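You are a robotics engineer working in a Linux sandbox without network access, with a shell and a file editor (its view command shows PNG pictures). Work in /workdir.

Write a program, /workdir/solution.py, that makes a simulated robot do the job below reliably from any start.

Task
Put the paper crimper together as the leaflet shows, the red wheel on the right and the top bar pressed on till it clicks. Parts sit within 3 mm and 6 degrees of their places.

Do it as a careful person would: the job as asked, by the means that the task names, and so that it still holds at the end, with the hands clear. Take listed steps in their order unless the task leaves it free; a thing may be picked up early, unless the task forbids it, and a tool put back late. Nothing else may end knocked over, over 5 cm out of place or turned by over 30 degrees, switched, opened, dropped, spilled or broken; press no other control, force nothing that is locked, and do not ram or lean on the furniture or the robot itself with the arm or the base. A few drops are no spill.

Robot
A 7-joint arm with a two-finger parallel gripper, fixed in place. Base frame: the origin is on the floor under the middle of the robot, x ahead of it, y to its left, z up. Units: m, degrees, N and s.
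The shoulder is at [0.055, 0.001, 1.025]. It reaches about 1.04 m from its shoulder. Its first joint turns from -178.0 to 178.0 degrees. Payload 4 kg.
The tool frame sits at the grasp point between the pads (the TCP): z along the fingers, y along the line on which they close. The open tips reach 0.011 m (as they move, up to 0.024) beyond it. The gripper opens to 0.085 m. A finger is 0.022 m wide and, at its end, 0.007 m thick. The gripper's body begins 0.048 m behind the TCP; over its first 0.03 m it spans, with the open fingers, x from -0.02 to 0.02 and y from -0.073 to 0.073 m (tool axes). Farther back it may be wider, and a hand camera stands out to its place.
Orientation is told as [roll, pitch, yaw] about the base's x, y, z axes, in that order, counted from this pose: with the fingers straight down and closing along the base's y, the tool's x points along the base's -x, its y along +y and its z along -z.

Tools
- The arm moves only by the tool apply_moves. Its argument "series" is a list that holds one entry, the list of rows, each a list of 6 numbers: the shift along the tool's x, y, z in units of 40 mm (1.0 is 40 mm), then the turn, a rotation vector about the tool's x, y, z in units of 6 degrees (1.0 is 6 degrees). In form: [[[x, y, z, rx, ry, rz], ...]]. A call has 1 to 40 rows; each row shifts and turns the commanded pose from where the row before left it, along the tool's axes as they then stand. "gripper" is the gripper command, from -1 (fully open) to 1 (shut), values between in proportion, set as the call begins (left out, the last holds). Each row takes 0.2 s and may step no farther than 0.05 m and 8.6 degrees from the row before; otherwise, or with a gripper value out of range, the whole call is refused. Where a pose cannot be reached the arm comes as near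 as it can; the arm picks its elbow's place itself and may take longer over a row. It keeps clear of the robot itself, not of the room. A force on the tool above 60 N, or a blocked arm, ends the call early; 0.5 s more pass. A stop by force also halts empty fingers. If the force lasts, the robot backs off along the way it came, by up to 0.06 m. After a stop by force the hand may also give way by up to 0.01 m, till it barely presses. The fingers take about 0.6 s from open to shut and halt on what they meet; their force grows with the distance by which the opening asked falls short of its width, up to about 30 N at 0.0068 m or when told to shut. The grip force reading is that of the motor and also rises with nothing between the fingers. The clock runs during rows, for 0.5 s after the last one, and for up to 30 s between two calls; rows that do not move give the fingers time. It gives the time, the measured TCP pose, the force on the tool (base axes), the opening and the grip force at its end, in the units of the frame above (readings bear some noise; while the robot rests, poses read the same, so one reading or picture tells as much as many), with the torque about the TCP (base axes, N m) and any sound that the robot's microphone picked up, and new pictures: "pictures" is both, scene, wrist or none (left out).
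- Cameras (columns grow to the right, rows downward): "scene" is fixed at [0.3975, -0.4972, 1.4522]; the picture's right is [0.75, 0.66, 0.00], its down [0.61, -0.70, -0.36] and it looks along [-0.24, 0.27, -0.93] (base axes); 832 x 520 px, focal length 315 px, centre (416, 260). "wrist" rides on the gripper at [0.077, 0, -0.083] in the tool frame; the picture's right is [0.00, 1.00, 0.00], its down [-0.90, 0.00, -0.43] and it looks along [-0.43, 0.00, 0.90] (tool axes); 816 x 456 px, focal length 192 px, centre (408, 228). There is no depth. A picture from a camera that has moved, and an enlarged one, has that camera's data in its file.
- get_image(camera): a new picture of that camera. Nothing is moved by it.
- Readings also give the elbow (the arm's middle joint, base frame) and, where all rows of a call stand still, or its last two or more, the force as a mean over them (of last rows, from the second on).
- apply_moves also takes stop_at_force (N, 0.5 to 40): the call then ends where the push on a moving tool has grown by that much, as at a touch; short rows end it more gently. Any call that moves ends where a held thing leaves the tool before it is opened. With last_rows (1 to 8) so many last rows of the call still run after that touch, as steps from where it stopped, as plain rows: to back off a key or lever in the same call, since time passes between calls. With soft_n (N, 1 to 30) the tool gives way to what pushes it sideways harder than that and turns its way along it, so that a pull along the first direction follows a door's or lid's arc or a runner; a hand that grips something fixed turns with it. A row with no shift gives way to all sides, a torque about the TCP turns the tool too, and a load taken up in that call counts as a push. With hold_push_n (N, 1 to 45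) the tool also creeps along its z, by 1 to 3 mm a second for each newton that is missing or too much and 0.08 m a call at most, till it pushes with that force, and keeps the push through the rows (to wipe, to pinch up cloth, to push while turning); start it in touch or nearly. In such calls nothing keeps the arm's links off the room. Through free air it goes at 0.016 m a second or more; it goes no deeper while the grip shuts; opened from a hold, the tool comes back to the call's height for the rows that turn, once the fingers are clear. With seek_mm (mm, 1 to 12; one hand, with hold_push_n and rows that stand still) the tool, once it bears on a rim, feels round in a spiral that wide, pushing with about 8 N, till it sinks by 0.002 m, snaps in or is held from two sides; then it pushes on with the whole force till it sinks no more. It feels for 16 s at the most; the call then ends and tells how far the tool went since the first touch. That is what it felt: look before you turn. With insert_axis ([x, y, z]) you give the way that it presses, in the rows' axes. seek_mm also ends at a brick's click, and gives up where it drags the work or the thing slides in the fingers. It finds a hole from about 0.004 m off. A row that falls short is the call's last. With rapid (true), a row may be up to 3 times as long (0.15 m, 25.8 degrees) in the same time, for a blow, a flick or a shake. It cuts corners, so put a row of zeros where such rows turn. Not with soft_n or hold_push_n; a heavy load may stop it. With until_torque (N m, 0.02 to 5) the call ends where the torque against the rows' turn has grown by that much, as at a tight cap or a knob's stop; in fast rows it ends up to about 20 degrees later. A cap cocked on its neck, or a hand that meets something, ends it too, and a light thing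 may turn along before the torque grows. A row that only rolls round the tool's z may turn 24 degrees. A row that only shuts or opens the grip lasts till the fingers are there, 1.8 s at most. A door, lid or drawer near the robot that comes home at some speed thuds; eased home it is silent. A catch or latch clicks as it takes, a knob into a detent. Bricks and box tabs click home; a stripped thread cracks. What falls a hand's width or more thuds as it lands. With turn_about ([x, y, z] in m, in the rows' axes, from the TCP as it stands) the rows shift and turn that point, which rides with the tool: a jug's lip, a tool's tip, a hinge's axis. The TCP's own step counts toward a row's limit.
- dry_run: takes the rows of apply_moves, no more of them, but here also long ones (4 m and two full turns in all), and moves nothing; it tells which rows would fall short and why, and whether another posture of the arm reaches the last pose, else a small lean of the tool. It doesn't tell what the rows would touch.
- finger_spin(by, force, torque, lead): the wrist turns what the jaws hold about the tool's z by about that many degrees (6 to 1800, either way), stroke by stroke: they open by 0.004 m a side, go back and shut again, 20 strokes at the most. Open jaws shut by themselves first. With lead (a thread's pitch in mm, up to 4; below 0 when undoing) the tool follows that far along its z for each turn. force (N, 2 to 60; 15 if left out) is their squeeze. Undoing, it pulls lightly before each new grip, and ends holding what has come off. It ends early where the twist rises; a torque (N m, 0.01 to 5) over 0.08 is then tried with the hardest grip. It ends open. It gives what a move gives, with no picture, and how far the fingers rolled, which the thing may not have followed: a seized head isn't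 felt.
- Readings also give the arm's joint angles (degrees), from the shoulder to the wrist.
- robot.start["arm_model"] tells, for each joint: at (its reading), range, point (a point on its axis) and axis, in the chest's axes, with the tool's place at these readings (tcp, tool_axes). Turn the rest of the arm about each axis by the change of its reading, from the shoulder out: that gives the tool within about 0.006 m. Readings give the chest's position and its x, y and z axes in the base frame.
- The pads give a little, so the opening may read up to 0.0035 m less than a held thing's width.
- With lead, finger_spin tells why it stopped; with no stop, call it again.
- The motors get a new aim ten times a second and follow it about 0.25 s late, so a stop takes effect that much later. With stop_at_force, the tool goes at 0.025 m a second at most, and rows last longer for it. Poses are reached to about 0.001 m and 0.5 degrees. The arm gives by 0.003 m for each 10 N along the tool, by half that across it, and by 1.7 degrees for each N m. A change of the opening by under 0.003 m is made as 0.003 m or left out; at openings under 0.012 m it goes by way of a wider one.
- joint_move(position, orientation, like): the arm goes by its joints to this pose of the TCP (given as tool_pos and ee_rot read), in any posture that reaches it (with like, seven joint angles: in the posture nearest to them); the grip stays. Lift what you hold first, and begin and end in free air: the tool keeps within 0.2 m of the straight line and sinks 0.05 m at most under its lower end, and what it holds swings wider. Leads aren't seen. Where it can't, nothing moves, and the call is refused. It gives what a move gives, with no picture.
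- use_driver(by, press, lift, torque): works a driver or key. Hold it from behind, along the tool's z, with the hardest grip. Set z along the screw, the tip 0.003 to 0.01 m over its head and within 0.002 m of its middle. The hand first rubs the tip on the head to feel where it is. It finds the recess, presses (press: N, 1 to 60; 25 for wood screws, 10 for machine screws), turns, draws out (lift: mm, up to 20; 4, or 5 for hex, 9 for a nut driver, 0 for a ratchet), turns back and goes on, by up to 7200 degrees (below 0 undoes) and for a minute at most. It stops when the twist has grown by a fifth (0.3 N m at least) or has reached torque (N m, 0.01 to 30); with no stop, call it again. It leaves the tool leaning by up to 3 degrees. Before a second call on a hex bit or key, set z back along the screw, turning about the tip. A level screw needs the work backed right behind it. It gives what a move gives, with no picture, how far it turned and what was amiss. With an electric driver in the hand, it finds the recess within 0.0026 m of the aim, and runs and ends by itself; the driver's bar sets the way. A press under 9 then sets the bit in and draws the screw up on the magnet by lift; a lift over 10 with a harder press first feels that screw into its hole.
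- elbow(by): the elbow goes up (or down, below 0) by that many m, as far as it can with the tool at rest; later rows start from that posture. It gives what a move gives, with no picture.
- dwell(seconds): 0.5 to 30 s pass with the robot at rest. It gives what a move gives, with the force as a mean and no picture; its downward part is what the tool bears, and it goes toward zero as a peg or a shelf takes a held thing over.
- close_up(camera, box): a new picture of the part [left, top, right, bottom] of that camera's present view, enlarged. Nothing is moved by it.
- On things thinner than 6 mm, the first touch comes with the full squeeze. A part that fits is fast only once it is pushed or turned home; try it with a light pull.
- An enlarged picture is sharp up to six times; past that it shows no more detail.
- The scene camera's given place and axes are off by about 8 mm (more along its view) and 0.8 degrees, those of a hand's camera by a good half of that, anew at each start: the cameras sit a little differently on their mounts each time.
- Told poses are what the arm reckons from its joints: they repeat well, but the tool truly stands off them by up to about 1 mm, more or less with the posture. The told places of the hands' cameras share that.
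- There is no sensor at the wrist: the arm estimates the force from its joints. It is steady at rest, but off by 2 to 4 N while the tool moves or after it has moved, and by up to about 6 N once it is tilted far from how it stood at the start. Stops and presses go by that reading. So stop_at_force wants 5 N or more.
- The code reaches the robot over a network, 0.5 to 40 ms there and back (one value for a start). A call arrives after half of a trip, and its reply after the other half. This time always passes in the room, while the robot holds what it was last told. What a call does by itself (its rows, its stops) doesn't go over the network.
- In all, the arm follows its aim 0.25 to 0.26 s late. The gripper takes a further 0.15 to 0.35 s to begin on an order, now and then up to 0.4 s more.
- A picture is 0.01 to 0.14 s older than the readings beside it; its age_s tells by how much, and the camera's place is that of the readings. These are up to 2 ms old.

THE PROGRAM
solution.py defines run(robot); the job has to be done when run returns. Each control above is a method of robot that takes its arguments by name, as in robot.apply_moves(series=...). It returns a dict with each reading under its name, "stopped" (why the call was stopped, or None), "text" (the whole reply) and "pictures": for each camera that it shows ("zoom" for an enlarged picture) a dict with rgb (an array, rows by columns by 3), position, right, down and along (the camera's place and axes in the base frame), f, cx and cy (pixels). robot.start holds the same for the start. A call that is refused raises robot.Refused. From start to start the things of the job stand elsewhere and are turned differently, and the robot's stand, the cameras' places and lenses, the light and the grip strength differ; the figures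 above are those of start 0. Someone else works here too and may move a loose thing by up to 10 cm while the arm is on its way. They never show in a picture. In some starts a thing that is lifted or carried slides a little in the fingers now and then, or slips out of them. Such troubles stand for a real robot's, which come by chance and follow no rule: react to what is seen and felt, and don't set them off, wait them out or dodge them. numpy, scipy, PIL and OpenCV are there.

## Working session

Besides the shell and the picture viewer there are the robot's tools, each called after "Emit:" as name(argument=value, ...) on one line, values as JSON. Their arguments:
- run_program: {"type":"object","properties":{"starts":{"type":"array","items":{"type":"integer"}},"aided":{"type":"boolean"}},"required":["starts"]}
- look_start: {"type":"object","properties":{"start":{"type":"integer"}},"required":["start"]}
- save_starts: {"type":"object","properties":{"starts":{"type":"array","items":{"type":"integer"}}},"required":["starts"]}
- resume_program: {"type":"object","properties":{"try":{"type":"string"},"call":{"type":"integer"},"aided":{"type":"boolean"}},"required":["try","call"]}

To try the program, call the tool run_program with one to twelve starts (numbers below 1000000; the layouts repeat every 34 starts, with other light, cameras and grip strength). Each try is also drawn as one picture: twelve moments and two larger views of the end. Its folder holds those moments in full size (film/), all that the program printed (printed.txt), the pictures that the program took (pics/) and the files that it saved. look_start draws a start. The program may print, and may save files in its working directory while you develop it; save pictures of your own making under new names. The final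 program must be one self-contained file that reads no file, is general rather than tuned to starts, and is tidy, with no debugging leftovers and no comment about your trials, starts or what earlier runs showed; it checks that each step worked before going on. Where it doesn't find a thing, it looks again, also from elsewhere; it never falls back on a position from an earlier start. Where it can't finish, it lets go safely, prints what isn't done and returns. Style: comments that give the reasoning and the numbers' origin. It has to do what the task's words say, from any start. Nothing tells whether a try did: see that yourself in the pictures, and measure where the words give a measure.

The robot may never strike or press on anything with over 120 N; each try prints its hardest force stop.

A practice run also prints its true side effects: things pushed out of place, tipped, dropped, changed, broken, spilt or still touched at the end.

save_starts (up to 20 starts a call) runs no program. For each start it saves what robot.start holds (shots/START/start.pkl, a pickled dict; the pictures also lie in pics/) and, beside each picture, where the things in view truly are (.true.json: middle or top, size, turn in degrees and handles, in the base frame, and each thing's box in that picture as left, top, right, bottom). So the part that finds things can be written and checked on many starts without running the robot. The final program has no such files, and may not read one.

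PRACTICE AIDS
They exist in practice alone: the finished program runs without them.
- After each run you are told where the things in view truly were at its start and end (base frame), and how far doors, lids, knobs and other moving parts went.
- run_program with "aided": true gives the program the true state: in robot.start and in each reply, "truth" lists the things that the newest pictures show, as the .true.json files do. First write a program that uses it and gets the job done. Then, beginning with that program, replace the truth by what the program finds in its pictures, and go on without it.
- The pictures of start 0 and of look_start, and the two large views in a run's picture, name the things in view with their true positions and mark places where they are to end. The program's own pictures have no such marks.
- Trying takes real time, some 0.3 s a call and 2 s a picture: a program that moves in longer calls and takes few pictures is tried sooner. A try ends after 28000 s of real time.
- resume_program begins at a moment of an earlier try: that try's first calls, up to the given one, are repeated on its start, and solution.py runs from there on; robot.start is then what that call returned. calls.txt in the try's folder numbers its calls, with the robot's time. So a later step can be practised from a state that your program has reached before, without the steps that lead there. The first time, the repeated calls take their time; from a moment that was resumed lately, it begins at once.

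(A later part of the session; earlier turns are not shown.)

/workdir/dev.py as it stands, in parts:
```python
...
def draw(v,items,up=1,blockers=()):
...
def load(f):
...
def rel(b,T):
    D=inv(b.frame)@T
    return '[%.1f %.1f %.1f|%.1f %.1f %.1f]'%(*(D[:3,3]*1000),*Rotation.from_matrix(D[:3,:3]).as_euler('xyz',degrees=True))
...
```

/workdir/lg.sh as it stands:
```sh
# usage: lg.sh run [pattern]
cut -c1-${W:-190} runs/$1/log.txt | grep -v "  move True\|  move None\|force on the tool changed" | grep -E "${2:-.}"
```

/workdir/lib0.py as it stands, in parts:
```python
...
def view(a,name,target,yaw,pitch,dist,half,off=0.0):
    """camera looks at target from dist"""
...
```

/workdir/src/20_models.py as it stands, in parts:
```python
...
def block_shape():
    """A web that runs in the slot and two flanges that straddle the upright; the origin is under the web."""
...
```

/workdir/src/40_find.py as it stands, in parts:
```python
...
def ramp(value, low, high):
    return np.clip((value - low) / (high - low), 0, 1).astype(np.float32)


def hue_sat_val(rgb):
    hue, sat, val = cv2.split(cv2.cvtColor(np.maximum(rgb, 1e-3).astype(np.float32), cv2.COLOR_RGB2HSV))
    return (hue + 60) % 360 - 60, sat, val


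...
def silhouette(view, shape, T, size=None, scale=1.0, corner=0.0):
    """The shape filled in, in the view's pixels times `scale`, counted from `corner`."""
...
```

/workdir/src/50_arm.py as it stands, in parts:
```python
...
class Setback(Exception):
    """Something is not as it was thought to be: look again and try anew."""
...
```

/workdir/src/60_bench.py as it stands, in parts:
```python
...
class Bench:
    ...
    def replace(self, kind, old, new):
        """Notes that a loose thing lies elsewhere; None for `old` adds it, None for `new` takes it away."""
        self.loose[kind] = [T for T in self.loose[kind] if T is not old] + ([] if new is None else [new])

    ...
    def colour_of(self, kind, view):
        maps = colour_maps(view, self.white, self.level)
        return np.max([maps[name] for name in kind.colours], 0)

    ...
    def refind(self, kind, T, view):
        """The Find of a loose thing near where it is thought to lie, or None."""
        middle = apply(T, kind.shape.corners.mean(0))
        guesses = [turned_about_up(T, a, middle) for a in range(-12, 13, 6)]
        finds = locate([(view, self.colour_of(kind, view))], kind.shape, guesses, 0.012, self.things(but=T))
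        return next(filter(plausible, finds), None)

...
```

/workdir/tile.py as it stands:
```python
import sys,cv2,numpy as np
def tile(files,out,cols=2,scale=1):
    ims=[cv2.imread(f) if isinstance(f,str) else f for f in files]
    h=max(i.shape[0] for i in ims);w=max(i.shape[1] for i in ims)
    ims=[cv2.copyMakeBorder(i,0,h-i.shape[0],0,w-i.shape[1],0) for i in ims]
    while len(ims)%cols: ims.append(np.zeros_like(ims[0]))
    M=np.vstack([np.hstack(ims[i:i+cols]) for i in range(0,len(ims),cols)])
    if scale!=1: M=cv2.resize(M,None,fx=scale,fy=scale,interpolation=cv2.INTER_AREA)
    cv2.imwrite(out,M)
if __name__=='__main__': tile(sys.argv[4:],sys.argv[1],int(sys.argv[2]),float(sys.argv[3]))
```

Emit:
run_program(starts=[9,16,28,10,12,14,15,17,18,19,20,21], aided=true)

```text
start 9: the program ran to its end; ended at 464 s after 209 calls; force stops 0; side effects: none; picture: runs/018_start9/film.png
truly, at the start (base frame, m): red-wheeled roller middle [0.425, 0.497, 0.767], turned 132.0 degrees; plain fluted roller middle [0.434, 0.561, 0.767], turned 114.0 degrees; bearing block middle [0.519, 0.378, 0.752], turned -69.0 degrees; bearing block middle [0.519, 0.448, 0.752], turned 131.0 degrees; feed plate middle [0.731, 0.198, 0.75], turned -6.0 degrees; top bar middle [0.637, 0.309, 0.746], turned 43.0 degrees; spindle middle [0.248, 0.639, 0.764], turned -45.0 degrees
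truly, at the end (base frame, m): red-wheeled roller middle [0.639, 0.425, 0.774], turned -135.0 degrees; feed plate middle [0.597, 0.399, 0.788], turned -45.0 degrees; top bar middle [0.631, 0.433, 0.834], turned 135.0 degrees; crimper leaflet middle [0.738, 0.523, 0.88], turned -48.0 degrees; roller rest middle [0.425, 0.532, 0.754], turned -17.0 degrees; spindle middle [0.248, 0.639, 0.764], turned -45.0 degrees
The crimper is put together, and the top bar has clicked.
aside(top b); slid(red-w); the part is gone x2; id(plain 1.0); stopped on the way x2; id(feed  1.0); id(top b 1.0) x2; me down round the part; slid(top b) ['thud', 'thud', 'snap']

start 16: the program ran to its end; ended at 371 s after 154 calls; force stops 0; side effects: none; picture: runs/018_start16/film.png
truly, at the start (base frame, m): red-wheeled roller middle [0.414, 0.385, 0.767], turned 116.0 degrees; plain fluted roller middle [0.44, 0.444, 0.767], turned 98.0 degrees; bearing block middle [0.479, 0.237, 0.752], turned 107.0 degrees; bearing block middle [0.795, 0.12, 0.752], turned -62.0 degrees; feed plate middle [0.633, 0.008, 0.75], turned -69.0 degrees; top bar middle [0.68, 0.148, 0.746], turned -132.0 degrees; roller rest middle [0.422, 0.418, 0.754], turned -34.0 degrees; crimper leaflet middle [0.663, 0.405, 0.88], turned -44.0 degrees
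truly, at the end (base frame, m): red-wheeled roller middle [0.567, 0.284, 0.774], turned 45.0 degrees; plain fluted roller middle [0.56, 0.292, 0.798], turned 45.0 degrees; feed plate middle [0.526, 0.258, 0.788], turned -45.0 degrees; top bar middle [0.56, 0.291, 0.834], turned 135.0 degrees; crimper leaflet middle [0.663, 0.405, 0.88], turned -44.0 degrees; roller rest middle [0.422, 0.418, 0.754], turned -34.0 degrees; spindle middle [0.177, 0.497, 0.764], turned -45.0 degrees
The crimper is put together, and the top bar has clicked.
slid(plain); slid(beari); he part was not lifted x2; id(beari 1.0) x2 ['snap']

start 28: the program ran to its end; ended at 496 s after 205 calls; force stops 0; side effects: none; picture: runs/018_start28/film.png
truly, at the start (base frame, m): red-wheeled roller middle [0.41, 0.41, 0.767], turned 107.0 degrees; plain fluted roller middle [0.446, 0.464, 0.767], turned 89.0 degrees; bearing block middle [0.37, 0.582, 0.752], turned 12.0 degrees; bearing block middle [0.498, 0.231, 0.752], turned -69.0 degrees; feed plate middle [0.709, 0.177, 0.75], turned -152.0 degrees; top bar middle [0.845, 0.264, 0.746], turned -83.0 degrees; roller rest middle [0.424, 0.441, 0.754], turned -43.0 degrees; spindle middle [0.213, 0.603, 0.764], turned -45.0 degrees; spindle rest middle [0.217, 0.599, 0.752], turned -45.0 degrees
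truly, at the end (base frame, m): red-wheeled roller middle [0.603, 0.389, 0.774], turned 45.0 degrees; bearing block middle [0.555, 0.437, 0.815], turned -45.0 degrees; feed plate middle [0.562, 0.363, 0.788], turned -45.0 degrees; top bar middle [0.595, 0.397, 0.834], turned -45.0 degrees; crimper leaflet middle [0.634, 0.542, 0.88], turned -44.0 degrees; roller rest middle [0.424, 0.441, 0.754], turned -43.0 degrees; spindle middle [0.213, 0.603, 0.764], turned -45.0 degrees
The crimper is put together, and the top bar has clicked.
slid(red-w); he part was not lifted; id(beari 1.0) x2; id(beari -0.0) x2; stopped on the way; aside(beari); slid(beari); aside(top b) x2; push x2 ['snap']

start 10: the program ran to its end; ended at 284 s after 145 calls; force stops 0; side effects: none; picture: runs/018_start10/film.png
truly, at the start (base frame, m): red-wheeled roller middle [0.377, 0.48, 0.767], turned 111.0 degrees; plain fluted roller middle [0.408, 0.537, 0.767], turned 93.0 degrees; bearing block middle [0.499, 0.464, 0.752], turned 122.0 degrees; bearing block middle [0.542, 0.268, 0.752], turned 21.0 degrees; feed plate middle [0.762, 0.126, 0.75], turned -160.0 degrees; top bar middle [0.681, 0.262, 0.746], turned -45.0 degrees; door middle [0.404, -0.475, 0.999], turned to 0.0 degrees (shut 0.0, open 100.0)
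truly, at the end (base frame, m): red-wheeled roller middle [0.602, 0.39, 0.774], turned 45.0 degrees; plain fluted roller middle [0.596, 0.398, 0.798], turned -135.0 degrees; bearing block middle [0.556, 0.437, 0.815], turned -45.0 degrees; feed plate middle [0.562, 0.363, 0.788], turned -45.0 degrees; top bar middle [0.595, 0.397, 0.834], turned 135.0 degrees; crimper leaflet middle [0.73, 0.457, 0.88], turned -46.0 degrees; roller rest middle [0.39, 0.513, 0.754], turned -38.0 degrees; spindle middle [0.213, 0.603, 0.764], turned -45.0 degrees
truly, parts that move: door turns from 0 (shut) to 100 (open) degrees: 0 at the start, 0 to 0 on the way, 0 at the end
The crimper is put together, and the top bar has clicked.
aside(top b); aside(feed ) ['snap']

start 12: the program ran to its end; ended at 288 s after 131 calls; force stops 0; side effects: none; picture: runs/018_start12/film.png
truly, at the start (base frame, m): red-wheeled roller middle [0.327, 0.389, 0.767], turned 81.0 degrees; plain fluted roller middle [0.383, 0.422, 0.767], turned 63.0 degrees; bearing block middle [0.533, 0.173, 0.752], turned 151.0 degrees; bearing block middle [0.531, 0.092, 0.752], turned 141.0 degrees; feed plate middle [0.612, 0.064, 0.75], turned -91.0 degrees; top bar middle [0.682, 0.147, 0.746], turned 130.0 degrees
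truly, at the end (base frame, m): red-wheeled roller middle [0.567, 0.284, 0.774], turned 45.0 degrees; plain fluted roller middle [0.56, 0.291, 0.798], turned 45.0 degrees; feed plate middle [0.527, 0.257, 0.788], turned -45.0 degrees; top bar middle [0.56, 0.291, 0.834], turned 135.0 degrees; crimper leaflet middle [0.732, 0.31, 0.88], turned -50.0 degrees; roller rest middle [0.342, 0.449, 0.754], turned -84.0 degrees; spindle middle [0.178, 0.497, 0.764], turned -45.0 degrees
The crimper is put together, and the top bar has clicked.
aside(red-w); push; the part is gone ['snap']

start 14: the program ran to its end; ended at 234 s after 116 calls; force stops 0; side effects: none; picture: runs/018_start14/film.png
truly, at the start (base frame, m): red-wheeled roller middle [0.382, 0.443, 0.767], turned 137.0 degrees; plain fluted roller middle [0.386, 0.508, 0.767], turned 119.0 degrees; bearing block middle [0.498, 0.503, 0.752], turned 15.0 degrees; bearing block middle [0.558, 0.302, 0.752], turned -155.0 degrees; feed plate middle [0.583, 0.218, 0.75], turned 60.0 degrees; top bar middle [0.714, 0.226, 0.746], turned 139.0 degrees
truly, at the end (base frame, m): red-wheeled roller middle [0.603, 0.389, 0.774], turned 45.0 degrees; plain fluted roller middle [0.595, 0.397, 0.798], turned -135.0 degrees; bearing block middle [0.556, 0.437, 0.815], turned -45.0 degrees; feed plate middle [0.561, 0.364, 0.788], turned -45.0 degrees; top bar middle [0.595, 0.397, 0.834], turned 135.0 degrees; crimper leaflet middle [0.699, 0.496, 0.88], turned -45.0 degrees; roller rest middle [0.379, 0.478, 0.754], turned -13.0 degrees; spindle middle [0.213, 0.603, 0.764], turned -45.0 degrees
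The crimper is put together, and the top bar has clicked.
feel ['snap']

start 15: the program ran to its end; ended at 460 s after 182 calls; force stops 0; side effects: none; picture: runs/018_start15/film.png
truly, at the start (base frame, m): red-wheeled roller middle [0.308, 0.533, 0.767], turned 117.0 degrees; plain fluted roller middle [0.334, 0.593, 0.767], turned 99.0 degrees; bearing block middle [0.368, 0.382, 0.752], turned 89.0 degrees; bearing block middle [0.288, 0.436, 0.752], turned -91.0 degrees; feed plate middle [0.499, 0.278, 0.75], turned 173.0 degrees; top bar middle [0.599, 0.188, 0.746], turned 74.0 degrees; spindle middle [0.107, 0.639, 0.764], turned -45.0 degrees; spindle rest middle [0.111, 0.634, 0.752], turned -45.0 degrees; red end knob middle [-0.005, 0.744, 0.749], turned 45.0 degrees; roller rest middle [0.317, 0.566, 0.754], turned -33.0 degrees; dispenser stand middle [0.108, 0.787, 0.772], turned -45.0 degrees
truly, at the end (base frame, m): red-wheeled roller middle [0.497, 0.425, 0.774], turned -135.0 degrees; bearing block middle [0.45, 0.472, 0.815], turned -45.0 degrees; feed plate middle [0.455, 0.399, 0.788], turned -45.0 degrees; top bar middle [0.489, 0.433, 0.834], turned 135.0 degrees; crimper leaflet middle [0.571, 0.564, 0.88], turned -45.0 degrees; roller rest middle [0.318, 0.566, 0.754], turned -30.0 degrees; spindle middle [0.107, 0.639, 0.764], turned -45.0 degrees
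The crimper is put together, and the top bar has clicked.
stopped on the way; id(beari 1.0); id(beari -1.0); aside(beari) x2; he part was not lifted; id(beari 0.0) ['thud', 'snap']

start 17: the program ran to its end; ended at 247 s after 132 calls; force stops 0; side effects: none; picture: runs/018_start17/film.png
truly, at the start (base frame, m): red-wheeled roller middle [0.32, 0.482, 0.767], turned 124.0 degrees; plain fluted roller middle [0.338, 0.545, 0.767], turned 106.0 degrees; bearing block middle [0.45, 0.441, 0.752], turned 154.0 degrees; bearing block middle [0.753, 0.253, 0.752], turned 85.0 degrees; feed plate middle [0.648, 0.161, 0.75], turned 143.0 degrees; top bar middle [0.601, 0.329, 0.746], turned -135.0 degrees; spindle middle [0.178, 0.639, 0.764], turned -45.0 degrees; roller rest middle [0.324, 0.516, 0.754], turned -26.0 degrees; spindle rest middle [0.182, 0.634, 0.752], turned -45.0 degrees; red end knob middle [0.065, 0.744, 0.749], turned 45.0 degrees
truly, at the end (base frame, m): red-wheeled roller middle [0.567, 0.425, 0.774], turned 45.0 degrees; bearing block middle [0.52, 0.472, 0.815], turned 135.0 degrees; feed plate middle [0.526, 0.399, 0.788], turned -45.0 degrees; top bar middle [0.56, 0.433, 0.834], turned 135.0 degrees; crimper leaflet middle [0.647, 0.553, 0.88], turned -46.0 degrees; roller rest middle [0.325, 0.516, 0.754], turned -25.0 degrees; spindle middle [0.178, 0.639, 0.764], turned -45.0 degrees
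The crimper is put together, and the top bar has clicked.
aside(top b); feel ['snap']

start 18: the program ran to its end; ended at 231 s after 115 calls; force stops 0; side effects: none; picture: runs/018_start18/film.png
truly, at the start (base frame, m): red-wheeled roller middle [0.351, 0.465, 0.767], turned 117.0 degrees; plain fluted roller middle [0.376, 0.525, 0.767], turned 99.0 degrees; bearing block middle [0.44, 0.55, 0.752], turned 13.0 degrees; bearing block middle [0.436, 0.331, 0.752], turned 141.0 degrees; feed plate middle [0.639, 0.166, 0.75], turned -92.0 degrees; top bar middle [0.664, 0.303, 0.746], turned -40.0 degrees; roller rest middle [0.359, 0.498, 0.754], turned -33.0 degrees; spindle middle [0.177, 0.639, 0.764], turned -45.0 degrees; crimper leaflet middle [0.688, 0.503, 0.88], turned -46.0 degrees; spindle rest middle [0.182, 0.634, 0.752], turned -45.0 degrees
truly, at the end (base frame, m): red-wheeled roller middle [0.567, 0.425, 0.774], turned 45.0 degrees; bearing block middle [0.52, 0.473, 0.815], turned 135.0 degrees; feed plate middle [0.526, 0.399, 0.788], turned -45.0 degrees; top bar middle [0.56, 0.433, 0.834], turned -45.0 degrees; crimper leaflet middle [0.688, 0.503, 0.88], turned -46.0 degrees; roller rest middle [0.359, 0.499, 0.754], turned -32.0 degrees; spindle middle [0.177, 0.639, 0.764], turned -45.0 degrees
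The crimper is put together, and the top bar has clicked.
 ['snap']

start 19: the program ran to its end; ended at 734 s after 268 calls; force stops 0; side effects: none; picture: runs/018_start19/film.png
truly, at the start (base frame, m): red-wheeled roller middle [0.36, 0.576, 0.767], turned 100.0 degrees; plain fluted roller middle [0.402, 0.626, 0.767], turned 82.0 degrees; bearing block middle [0.486, 0.496, 0.752], turned 68.0 degrees; bearing block middle [0.29, 0.564, 0.752], turned -128.0 degrees; feed plate middle [0.642, 0.345, 0.75], turned -152.0 degrees; top bar middle [0.732, 0.212, 0.746], turned 175.0 degrees
truly, at the end (base frame, m): red-wheeled roller middle [0.603, 0.46, 0.774], turned 45.0 degrees; plain fluted roller middle [0.596, 0.467, 0.798], turned 45.0 degrees; bearing block middle [0.556, 0.508, 0.815], turned 135.0 degrees; feed plate middle [0.561, 0.435, 0.788], turned -45.0 degrees; top bar middle [0.595, 0.468, 0.834], turned 135.0 degrees; crimper leaflet middle [0.702, 0.574, 0.88], turned -45.0 degrees; roller rest middle [0.378, 0.605, 0.754], turned -50.0 degrees; spindle middle [0.213, 0.674, 0.764], turned -45.0 degrees
The crimper is put together, and the top bar has clicked.
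me down round the part x3; stopped on the way; id(beari 1.0) x2; id(beari 0.0) x3; he part was not lifted; id(beari -0.0); aside(beari) x2; too far in the fingers; feel ['snap']

start 20: the program ran to its end; ended at 911 s after 300 calls; force stops 0; side effects: none; picture: runs/018_start20/film.png
truly, at the start (base frame, m): red-wheeled roller middle [0.473, -0.352, 0.767], turned -1.0 degrees; plain fluted roller middle [0.514, -0.402, 0.767], turned -19.0 degrees; bearing block middle [0.503, -0.499, 0.752], turned 115.0 degrees; bearing block middle [0.566, -0.441, 0.752], turned -46.0 degrees; feed plate middle [0.226, -0.594, 0.75], turned 125.0 degrees; top bar middle [0.324, -0.653, 0.746], turned -125.0 degrees; roller rest middle [0.498, -0.374, 0.754], turned -151.0 degrees; crimper leaflet middle [0.538, -0.663, 0.88], turned -133.0 degrees
truly, at the end (base frame, m): red-wheeled roller middle [0.426, -0.567, 0.774], turned 135.0 degrees; plain fluted roller middle [0.433, -0.56, 0.798], turned 135.0 degrees; bearing block middle [0.503, -0.499, 0.752], turned 115.0 degrees; bearing block middle [0.566, -0.441, 0.752], turned -46.0 degrees; feed plate middle [0.226, -0.594, 0.75], turned 125.0 degrees; roller rest middle [0.498, -0.373, 0.754], turned -150.0 degrees; crimper leaflet middle [0.538, -0.663, 0.88], turned -133.0 degrees; spindle middle [0.639, -0.177, 0.764], turned -135.0 degrees; spindle rest middle [0.634, -0.181, 0.752], turned -135.0 degrees; dispenser stand middle [0.787, -0.179, 0.772], turned -135.0 degrees; dispenser leaflet middle [0.907, -0.298, 0.88], turned -135.0 degrees; red end knob middle [0.744, -0.065, 0.749], turned -45.0 degrees
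Not finished: the part is gone. Not fitted: bearing block, bearing block, feed plate, top bar.
aside(top b); slid(top b); the part is gone x14; id(beari 1.0) x24 []

start 21: the program ran to its end; ended at 262 s after 120 calls; force stops 0; side effects: none; picture: runs/018_start21/film.png
truly, at the start (base frame, m): red-wheeled roller middle [0.305, 0.573, 0.767], turned 93.0 degrees; plain fluted roller middle [0.353, 0.617, 0.767], turned 75.0 degrees; bearing block middle [0.448, 0.514, 0.752], turned 33.0 degrees; bearing block middle [0.495, 0.432, 0.752], turned 133.0 degrees; feed plate middle [0.414, 0.437, 0.75], turned 43.0 degrees; top bar middle [0.622, 0.355, 0.746], turned -70.0 degrees; door middle [0.369, -0.369, 0.999], turned to 0.0 degrees (shut 0.0, open 100.0)
truly, at the end (base frame, m): red-wheeled roller middle [0.568, 0.495, 0.774], turned 45.0 degrees; plain fluted roller middle [0.56, 0.503, 0.798], turned 45.0 degrees; feed plate middle [0.526, 0.47, 0.788], turned -45.0 degrees; top bar middle [0.56, 0.503, 0.834], turned -45.0 degrees; crimper leaflet middle [0.73, 0.536, 0.88], turned -41.0 degrees; roller rest middle [0.323, 0.597, 0.754], turned -56.0 degrees; spindle middle [0.177, 0.709, 0.764], turned -45.0 degrees
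truly, parts that move: door turns from 0 (shut) to 100 (open) degrees: 0 at the start, 0 to 0 on the way, 0 at the end
The crimper is put together, and the top bar has clicked.
feel x2; slid(top b) ['snap']
```

```bash
cd /workdir; sh lg.sh 018_start20 | sed -n 1,50p
```

```text
[22s c4] frame [ 433.3 -559.8  740.6] -135.05 mount [-1.1  1.3  7.5] [ 0.3 -0.   0.2]
[30s c15] stock red-w[-186.8 -117.6 27.2|0.0 0.0 -14.7] plain[-168.7 -53.6 27.1|-0.0 -0.0 165.1] rolle[-176.7 -85.2 -0.0|-0.0 -0.0 164.1] feed [170.7 -122.6 -0.4|-0.0 0.0 -100.0] beari[-92.8
[30s c19] ASIDE top bar [142.5 -11.3 0.2|-0.0 -0.0 -169.9]
[30s c21] TAKE top bar [142.5 -11.3 0.2|-0.0 -0.0 -169.9] cost 2 pitch 0 w 0.044 gap 0.06
[52s c21] refind top bar e0.80 c1.00 s1.00 [142.6 -10.8 0.1|-0.0 -0.0 -169.9] d03
[56s c21] refind top bar e0.48 c0.95 s1.00 [143.8 -10.5 0.0|-0.0 -0.0 -169.9] d04
[65s c22] hold e0.80 c0.99 s0.95 [273.3 -80.9 28.9|-0.0 -0.1 90.1] nom e0.80 max e0.80 slid [-0.7  0.6 -2.6] [ 0.1  0.  -0.1] d05
[66s c27] hold e0.78 c0.99 s0.96 [275.1 -79.8 19.9|0.0 -0.1 90.0] nom e0.78 max e0.79 slid [ 0.3 -0.  -0.2] [ 0.  0. -0.] d06
[74s c27] PUT [275.0 -80.0 0.0|0.0 0.0 90.0] short -0.2
[77s c29] TAKE red-wheeled roller [-186.8 -117.6 27.2|0.0 0.0 -14.7] cost 5 pitch 0 w 0.024 gap 0.04
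[88s c29] refind red-wheeled roller e0.42 c0.90 s0.97 [-186.6 -116.6 26.2|0.0 0.0 -14.8] d07
[91s c30] refind red-wheeled roller e0.50 c0.90 s0.97 [-186.1 -115.9 25.9|0.0 0.0 -15.8] d08
[97s c35] hold e0.49 c0.95 s0.82 [1.2 -0.2 112.2|-0.1 -0.6 -0.9] nom e0.49 max e0.58 slid [0.6 0.3 0.1] [-0.  -0.6 -0.6] d09
[104s c41] hold e0.57 c0.95 s0.79 [0.9 0.0 99.9|-0.1 -0.3 -0.1] nom e0.57 max e0.62 slid [ 0.7 -0.3 -0.4] [ 0.  -0.3 -0.1] d10
[116s c41] PUT [-0.3 0.0 34.1|0.0 0.0 0.0] short -2.3
[118s c41] seated True e0.70 c0.88 s0.58 [-1.3 0.2 34.5|-0.0 0.8 0.1] d11
[118s c42] TAKE plain roller [-168.7 -53.6 27.1|-0.0 -0.0 165.1] cost 12 pitch 0 w 0.024 gap 0.04
[122s c42] refind plain roller e0.78 c0.95 s1.00 [-170.0 -54.6 26.6|-0.0 0.0 164.7] d12
[126s c42] refind plain roller e0.72 c0.92 s1.00 [-169.7 -54.7 26.8|-0.0 -0.0 164.7] d13
[134s c48] hold e0.74 c0.91 s0.86 [-1.5 0.2 114.3|0.1 -0.2 0.1] nom e0.74 max e0.74 slid [-0.9 -0.1  0.7] [ 0.2 -0.2 -0.1] d14
[141s c53] hold e0.70 c0.90 s0.86 [-0.1 0.2 101.8|0.3 -0.2 0.0] nom e0.70 max e0.70 slid [-0.2  0.1  0.4] [0.2 0.  0.1] d15
[151s c53] PUT [0.3 0.1 58.3|0.0 0.0 -0.0] short 0.1
[153s c53] seated True e0.79 c0.97 s0.89 [0.1 0.4 57.9|-0.0 -0.1 -0.0] d16
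[153s c54] TAKE bearing block [-178.8 9.6 0.1|-0.0 0.0 -91.7] cost 18 pitch 0 w 0.0187 gap 0.035
[160s c54] refind bearing block None d17
[160s c54] SETBACK the part is gone
[170s c64] stock rolle[-177.9 -86.0 -0.2|-0.0 -0.0 164.6] feed [170.7 -122.4 -0.4|-0.0 0.0 -100.2] beari[-92.5 6.7 0.0|-0.0 0.0 -110.5] beari[-178.5 9.9 0.2|-0.0 0.0 -91.5] top b[275.0 -79.9
[170s c64] TAKE bearing block [-178.5 9.9 0.2|-0.0 0.0 -91.5] cost 18 pitch 0 w 0.0187 gap 0.035
[185s c65] refind bearing block None d20
[185s c65] SETBACK the part is gone
[194s c75] stock rolle[-177.9 -85.9 -0.2|-0.0 -0.0 164.6] feed [170.5 -122.2 -0.4|-0.0 0.0 -100.1] beari[-92.5 6.7 0.1|-0.0 0.0 -110.3] beari[-178.6 9.9 0.0|-0.0 0.0 -91.4] top b[274.9 -79.9
[216s c82] IDENT bearing block [-92.5 6.7 30.0|-0.0 -0.0 135.0] e0.80 c0.65 s1.00 [-92.9 6.4 -0.8|-0.0 0.0 -110.4] ['d23', 'd24', 'd25']
[237s c88] IDENT bearing block [-178.6 9.9 30.0|-0.0 -0.0 135.0] e0.77 c0.67 s1.00 [-178.7 9.7 -0.8|0.0 0.0 -91.1] ['d26', 'd27', 'd28']
[237s c89] TAKE bearing block [-178.7 9.7 -0.8|0.0 0.0 -91.1] cost 18 pitch 0 w 0.0187 gap 0.035
[246s c89] refind bearing block None d29
[246s c89] SETBACK the part is gone
[256s c99] stock rolle[-177.9 -86.0 -0.3|-0.0 -0.0 164.6] feed [170.6 -122.3 -0.4|-0.0 0.0 -100.1] beari[-92.6 6.6 0.0|-0.0 0.0 -110.3] beari[-178.5 9.8 0.2|-0.0 0.0 -91.3] top b[275.1 -79.6
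[278s c105] IDENT bearing block [-92.6 6.6 30.0|-0.0 -0.0 135.0] e0.82 c0.64 s1.00 [-92.8 6.6 -0.5|-0.0 0.0 -110.3] ['d32', 'd33', 'd34']
[298s c112] IDENT bearing block [-178.5 9.8 30.0|-0.0 -0.0 135.0] e0.80 c0.66 s1.00 [-178.7 9.6 -0.6|0.0 0.0 -91.2] ['d35', 'd36', 'd37']
[298s c113] TAKE bearing block [-178.7 9.6 -0.6|0.0 0.0 -91.2] cost 18 pitch 0 w 0.0187 gap 0.035
[308s c113] refind bearing block None d38
[308s c113] SETBACK the part is gone
[317s c124] stock rolle[-177.9 -85.8 -0.3|-0.0 -0.0 164.6] feed [170.6 -122.0 -0.4|-0.0 0.0 -100.1] beari[-92.6 6.8 0.1|-0.0 0.0 -110.3] beari[-178.6 10.0 0.1|-0.0 0.0 -91.1] top b[274.8 -79
[340s c130] IDENT bearing block [-92.6 6.8 30.0|-0.0 -0.0 135.0] e0.82 c0.68 s1.00 [-92.8 6.3 -0.5|-0.0 0.0 -110.5] ['d41', 'd42', 'd43']
[359s c135] IDENT bearing block [-178.6 10.0 30.0|-0.0 -0.0 135.0] e0.82 c0.66 s1.00 [-178.8 9.8 -0.3|-0.0 0.0 -91.4] ['d44', 'd45', 'd46']
[359s c136] TAKE bearing block [-178.8 9.8 -0.3|-0.0 0.0 -91.4] cost 18 pitch 0 w 0.0187 gap 0.035
[368s c136] refind bearing block None d47
[368s c136] SETBACK the part is gone
[377s c146] stock rolle[-177.9 -86.1 -0.2|-0.0 -0.0 164.6] feed [170.5 -122.3 -0.4|-0.0 0.0 -100.1] beari[-92.6 6.5 0.1|-0.0 0.0 -110.3] beari[-178.7 9.7 0.2|-0.0 0.0 -91.0] top b[275.1 -79.
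[399s c152] IDENT bearing block [-92.6 6.5 30.0|-0.0 -0.0 135.0] e0.86 c0.65 s1.00 [-92.9 6.4 -0.5|-0.0 0.0 -110.6] ['d50', 'd51', 'd52']
```

```bash
cd /workdir; cat > t18.py <<'E'
exec(open('dev.py').read())
os_=settle;F=[]
def settle(*a,**k):
    f=os_(*a,**k);F.append(f);return f
ims=[]
for f in sys.argv[1:]:
    d=load(f);b=d['bench'];kind=d['kind'];F.clear();v=d['v'][0]
    T=next((U for U in b.loose[kind] if np.allclose(U,d['T'])),d['T'])
    r=b.refind(kind,T,v)
    print(f,rel(b,T),'OK' if r else 'none',[(np.round(x[:4],2),rel(b,x.pose)) for x in F])
    c=b.colour_of(kind,v)
    ims+=[draw(v,[(kind.shape,(r or F[0]).pose)] if F else []),cv2.cvtColor((c*255).astype(np.uint8),cv2.COLOR_GRAY2BGR)]
    m=silhouette(v,kind.shape,T)>0;h,s,val=hue_sat_val(v.rgb/b.white);print('white',b.white,'hue',np.percentile(h[m],[10,30,50,70,90]),'sat',np.percentile(s[m],[10,30,50,70,90]),'val',np.percentile(val[m],[10,30,50,70,90]))
cv2.imwrite('v/a.png',cv2.resize(np.vstack([np.hstack(ims[i:i+2]) for i in range(0,len(ims),2)]),None,fx=.6,fy=.6))
E
python t18.py runs/018_start20/k17_refind.pkl runs/018_start20/k29_refind.pkl
```

```text
runs/018_start20/k17_refind.pkl [-178.8 9.6 0.1|-0.0 0.0 -91.7] none [(array([1.43, 0.96, 0.35, 1.  ]), '[-179.4 9.6 0.9|-0.0 0.0 -91.3]')]
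white [1.063 1.002 0.934] hue [ 38.186  38.998 212.114 213.615 214.122] sat [0.109 0.121 0.122 0.583 0.666] val [ 95.889 114.222 268.821 272.402 272.941]
runs/018_start20/k29_refind.pkl [-178.7 9.7 -0.8|0.0 0.0 -91.1] none [(array([1.44, 0.96, 0.37, 1.  ]), '[-179.4 9.8 0.9|-0.0 0.0 -91.2]')]
white [1.063 1.002 0.934] hue [ 38.277  39.11  198.834 213.179 213.917] sat [0.088 0.12  0.122 0.597 0.68 ] val [ 89.773 106.912 259.13  271.75  272.877]
```

View /workdir/v/a.png

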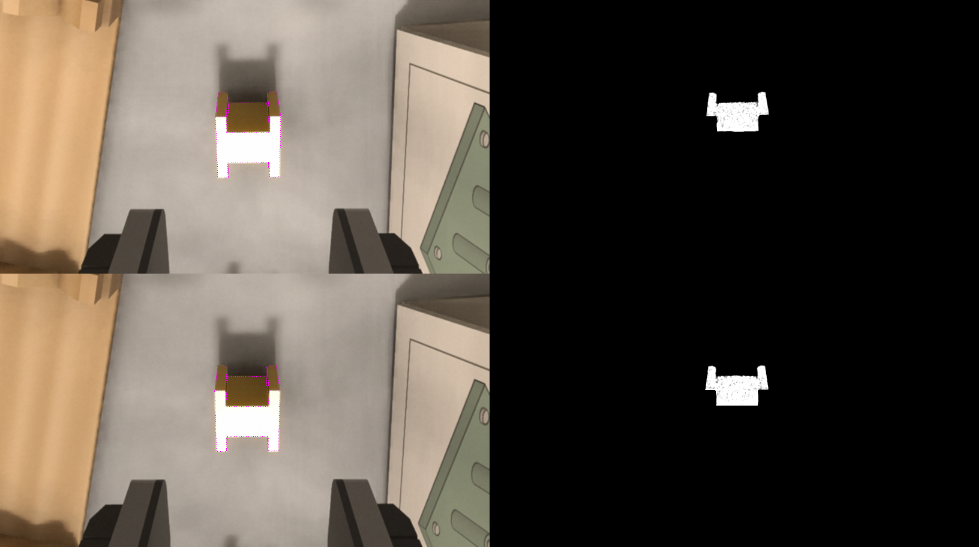

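```bash
cd /workdir; cat > ed.py <<'E'
class F:
    def __init__(s,n): import glob; s.p=glob.glob(f'/workdir/src/{n}*')[0]; s.s=open(s.p).read()
    def r(s,a,b):
        assert s.s.count(a)==1,(a,s.s.count(a)); s.s=s.s.replace(a,b); open(s.p,'w').write(s.s); return s
E
python - <<'E'
from ed import F
F('40').r('''            "wood": ramp''','''            "glare": ramp(view.rgb.min(2), 235, 248),
            "wood": ramp''').r('''more where glare clips the red; the woods have 15 to 33.''','''more where glare clips the red, and full glare is white; the woods have 15 to 33.''')
F('20').r('block_shape(), ("brass",)','block_shape(), ("brass", "glare")')
F('80').r('''        if now is None:
            raise Setback("the part is gone")
        tool = now''','''        if now is None:
            # If it still lies there, it does not show well from this side.
            bench.failed_grips.append(grip.tool)
            raise Setback("the part is gone")
        tool = now''')
E
python t18.py runs/018_start20/k17_refind.pkl | head -1; W=170 sh lg.sh 018_start19 "TAKE|SETBACK|IDENT|ASIDE|PUSH|PUT|FEEL|None|FAIL|move False|seated"
```

```text
runs/018_start20/k17_refind.pkl [-178.8 9.6 0.1|-0.0 0.0 -91.7] OK [(array([1.7 , 0.96, 0.89, 1.  ]), '[-179.4 9.6 0.9|-0.0 0.0 -91.3]')]
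[30s c17] TAKE red-wheeled roller [-253.1 -90.0 26.9|-0.0 0.0 -4.4] cost 9 pitch 0 w 0.024 gap 0.04
[52s c18] refind red-wheeled roller None d04
[54s c18] SETBACK the fingers did not come down round the part
[63s c31] TAKE red-wheeled roller [-251.4 -89.0 26.7|-0.0 0.0 -4.8] cost 11 pitch 0 w 0.024 gap 0.04
[110s c43] PUT [0.0 0.3 34.2|0.0 0.0 -0.0] short -0.6
[113s c43] seated True e0.89 c0.92 s0.86 [0.7 -0.0 34.0|0.2 0.3 -0.0] d11
[113s c44] TAKE plain roller [-247.9 -25.1 27.0|0.0 -0.0 175.7] cost 22 pitch 0 w 0.024 gap 0.04
[123s c44] refind plain roller None d13
[125s c44] SETBACK the fingers did not come down round the part
[134s c56] TAKE plain roller [-247.9 -25.4 27.0|0.0 -0.0 175.7] cost 23 pitch 0 w 0.024 gap 0.04
[179s c68] PUT [0.8 -0.1 57.9|-0.0 -0.0 179.9] short 0.2
[182s c68] seated True e0.82 c0.90 s0.87 [0.2 0.4 58.1|-0.0 0.2 -179.9] d20
[182s c68] TAKE bearing block [-97.2 -57.7 -0.0|0.0 0.0 113.4] cost 22 pitch 0 w 0.0187 gap 0.035
[188s c69] refind bearing block None d22
[190s c69] SETBACK the fingers did not come down round the part
[198s c79] TAKE bearing block [-99.7 -140.9 -0.1|0.0 0.0 118.8] cost 22 pitch 0 w 0.0187 gap 0.035
[221s c80]   move False [-91.5 -110.6 145.3|0.1 -0.0 -138.3] gap 0.0 F [0.8, -0.8, 0.7] j [ 57  48  17  65 -14  69 -44] stopped in row 4: the held thing left the tool; th
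[221s c80] SETBACK stopped on the way
[253s c96] IDENT bearing block [-283.8 -148.9 30.0|-0.0 0.0 45.1] e0.85 c0.69 s1.00 [-283.7 -148.7 0.9|0.0 0.0 97.7] ['d29', 'd30', 'd31']
[273s c146] IDENT bearing block [-75.0 -136.2 30.0|-0.0 0.0 45.1] e0.69 c0.73 s1.00 [-92.0 -134.2 10.9|90.0 0.0 78.0] ['d32', 'd33', 'd34']
[273s c147] TAKE bearing block [-283.7 -148.7 0.9|0.0 0.0 97.7] cost 22 pitch 0 w 0.0187 gap 0.035
[314s c147]   move False [-284.1 -147.9 98.3|-0.0 -0.1 6.9] gap 0.0 F [1.3, 0.6, 1.3] j [ 59  53 -19  65  17  65  64] stopped in row 6: the held thing left the tool; the 
[314s c147] SETBACK the part was not lifted
[348s c206] IDENT bearing block [-265.2 -182.2 30.0|-0.0 0.0 45.1] e0.71 c0.86 s1.00 [-275.6 -172.7 10.4|52.1 90.0 0.0] ['d39', 'd40', 'd41']
[398s c252] IDENT bearing block [-74.3 -136.2 30.0|-0.0 0.0 45.1] e0.71 c0.75 s1.00 [-92.0 -134.3 10.5|90.0 0.0 77.8] ['d42', 'd43', 'd44']
[398s c253] ASIDE bearing block [-275.6 -172.7 10.4|52.1 90.0 0.0]
[398s c253] TAKE bearing block [-275.6 -172.7 10.4|52.1 90.0 0.0] cost 54 pitch -45 w 0.02 gap 0.036
[457s c254] PUT [-300.0 -160.0 0.0|0.0 0.0 180.0] short 0.5
[461s c254] TAKE bearing block [-300.0 -160.0 0.0|0.0 0.0 180.0] cost 21 pitch 0 w 0.0187 gap 0.035
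[479s c255] SETBACK the part has slid too far in the fingers
[522s c270] IDENT bearing block [-300.1 -158.9 30.0|-0.0 0.0 45.1] e0.82 c0.64 s1.00 [-299.6 -158.6 0.6|0.0 -0.0 -179.2] ['d54', 'd55', 'd56']
[548s c317] IDENT bearing block [-74.5 -136.2 30.0|-0.0 0.0 45.1] e0.70 c0.72 s1.00 [-91.8 -134.3 10.4|90.0 0.0 77.9] ['d57', 'd58', 'd59']
[548s c318] TAKE bearing block [-299.6 -158.6 0.6|0.0 -0.0 -179.2] cost 21 pitch 0 w 0.0187 gap 0.035
[599s c319] PUT [-55.8 -0.1 63.4|-0.0 -0.0 -180.0] short 0.3
[602s c319] seated True e0.95 c0.89 s0.68 [-56.4 -0.1 63.4|1.5 -0.0 180.0] d64
[602s c319] ASIDE bearing block [-91.8 -134.3 10.4|90.0 0.0 77.9]
[602s c320] TAKE bearing block [-91.8 -134.3 10.4|90.0 0.0 77.9] cost 47 pitch -45 w 0.0187 gap 0.035
[629s c326]   move False [-116.3 -140.1 32.5|-0.2 42.7 -179.9] gap 18.9 F [-1.5, 0.0, 1.8] j [  93   76   56   63  -14   71 -102] stopped in row 8: the force on the tool 
[629s c326] PUT [-100.0 -140.0 -0.0|0.0 0.0 90.0] short 1.0
[632s c326] TAKE bearing block [-100.0 -140.0 -0.0|0.0 0.0 90.0] cost 28 pitch 10 w 0.0187 gap 0.035
[656s c327] PUT [55.9 0.0 63.1|0.0 -0.0 0.0] short 0.2
[659s c327] seated True e0.95 c0.86 s0.76 [56.2 0.2 63.3|-1.0 0.2 -0.3] d73
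[659s c328] TAKE feed plate [120.5 -53.9 -0.3|-0.0 -0.0 -107.0] cost 35 pitch 0 w 0.0085 gap 0.025
[680s c329] PUT [-0.0 -48.2 38.0|0.0 0.0 0.0] short 4.9
[697s c329] FEEL [-42.2 -48.6 71.0|-0.1 1.3 -89.8] None
[700s c329] seated True e0.90 c0.96 s0.96 [-0.0 -48.2 37.2|-0.0 0.1 -0.1] d78
[700s c329] TAKE top bar [277.9 -84.0 -0.2|0.0 -0.0 -139.6] cost 11 pitch 0 w 0.044 gap 0.06
[720s c330] PUT [0.3 0.1 88.5|-2.5 0.0 -179.9] short 2.8
[723s c330] seated True e0.78 c0.98 s1.00 [-0.3 0.4 89.0|-2.1 -0.2 -180.0] d83
```

```bash
cd /workdir; python t18.py runs/018_start19/k{04,13,22}_refind.pkl; W=200 sh lg.sh 018_start19 | awk -F'[[s]' '$2>=461 && $2<=482'
```

```text
runs/018_start19/k04_refind.pkl [-253.2 -89.3 26.4|-0.0 0.0 -4.8] none [(array([0.96, 0.27, 0.86, 0.86]), '[-252.2 -92.4 26.1|-0.0 0.0 -4.2]')]
white [1.053 1.009 0.937] hue [  0.344  11.465  26.79   32.618 229.626] sat [0.021 0.048 0.096 0.203 0.631] val [ 51.601  79.757 112.298 138.958 196.182]
runs/018_start19/k13_refind.pkl [-247.8 -25.7 26.6|0.0 0.0 175.4] none [(array([1.08, 0.34, 0.9 , 0.98]), '[-248.0 -22.7 26.7|0.0 0.0 176.9]')]
white [1.053 1.009 0.937] hue [ 12.348  25.548  30.173  34.713 226.999] sat [0.022 0.049 0.077 0.105 0.158] val [ 81.391  99.271 117.236 141.775 214.978]
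runs/018_start19/k22_refind.pkl [-97.2 -57.2 0.9|-0.0 0.0 113.3] none [(array([0.56, 0.26, 0.  , 0.98]), '[-100.2 -66.9 0.7|-0.0 0.0 117.9]'), (array([0.46, 0.23, 0.  , 0.79]), '[-102.0 -44.6 1.1|-0.0 0.0 100.6]')]
white [1.053 1.009 0.937] hue [  3.289  31.283  41.976  56.177 177.501] sat [0.006 0.013 0.022 0.039 0.061] val [ 88.494  94.978 107.805 117.373 126.569]
[461s c254] TAKE bearing block [-300.0 -160.0 0.0|0.0 0.0 180.0] cost 21 pitch 0 w 0.0187 gap 0.035
[468s c255] refind bearing block e0.98 c0.91 s1.00 [-300.3 -159.2 1.1|-0.0 0.0 -179.6] d49
[472s c255] refind bearing block e0.98 c0.93 s1.00 [-300.9 -159.0 1.2|-0.0 0.0 -179.7] d50
[479s c255] hold e0.85 c0.93 s0.87 [-55.8 -4.9 108.5|-0.4 0.0 -179.7] nom e0.85 max e0.85 slid [ 0.2 -0.4  0.1] [-0.5  0.   0.1] d51
[479s c255] SETBACK the part has slid too far in the fingers
```

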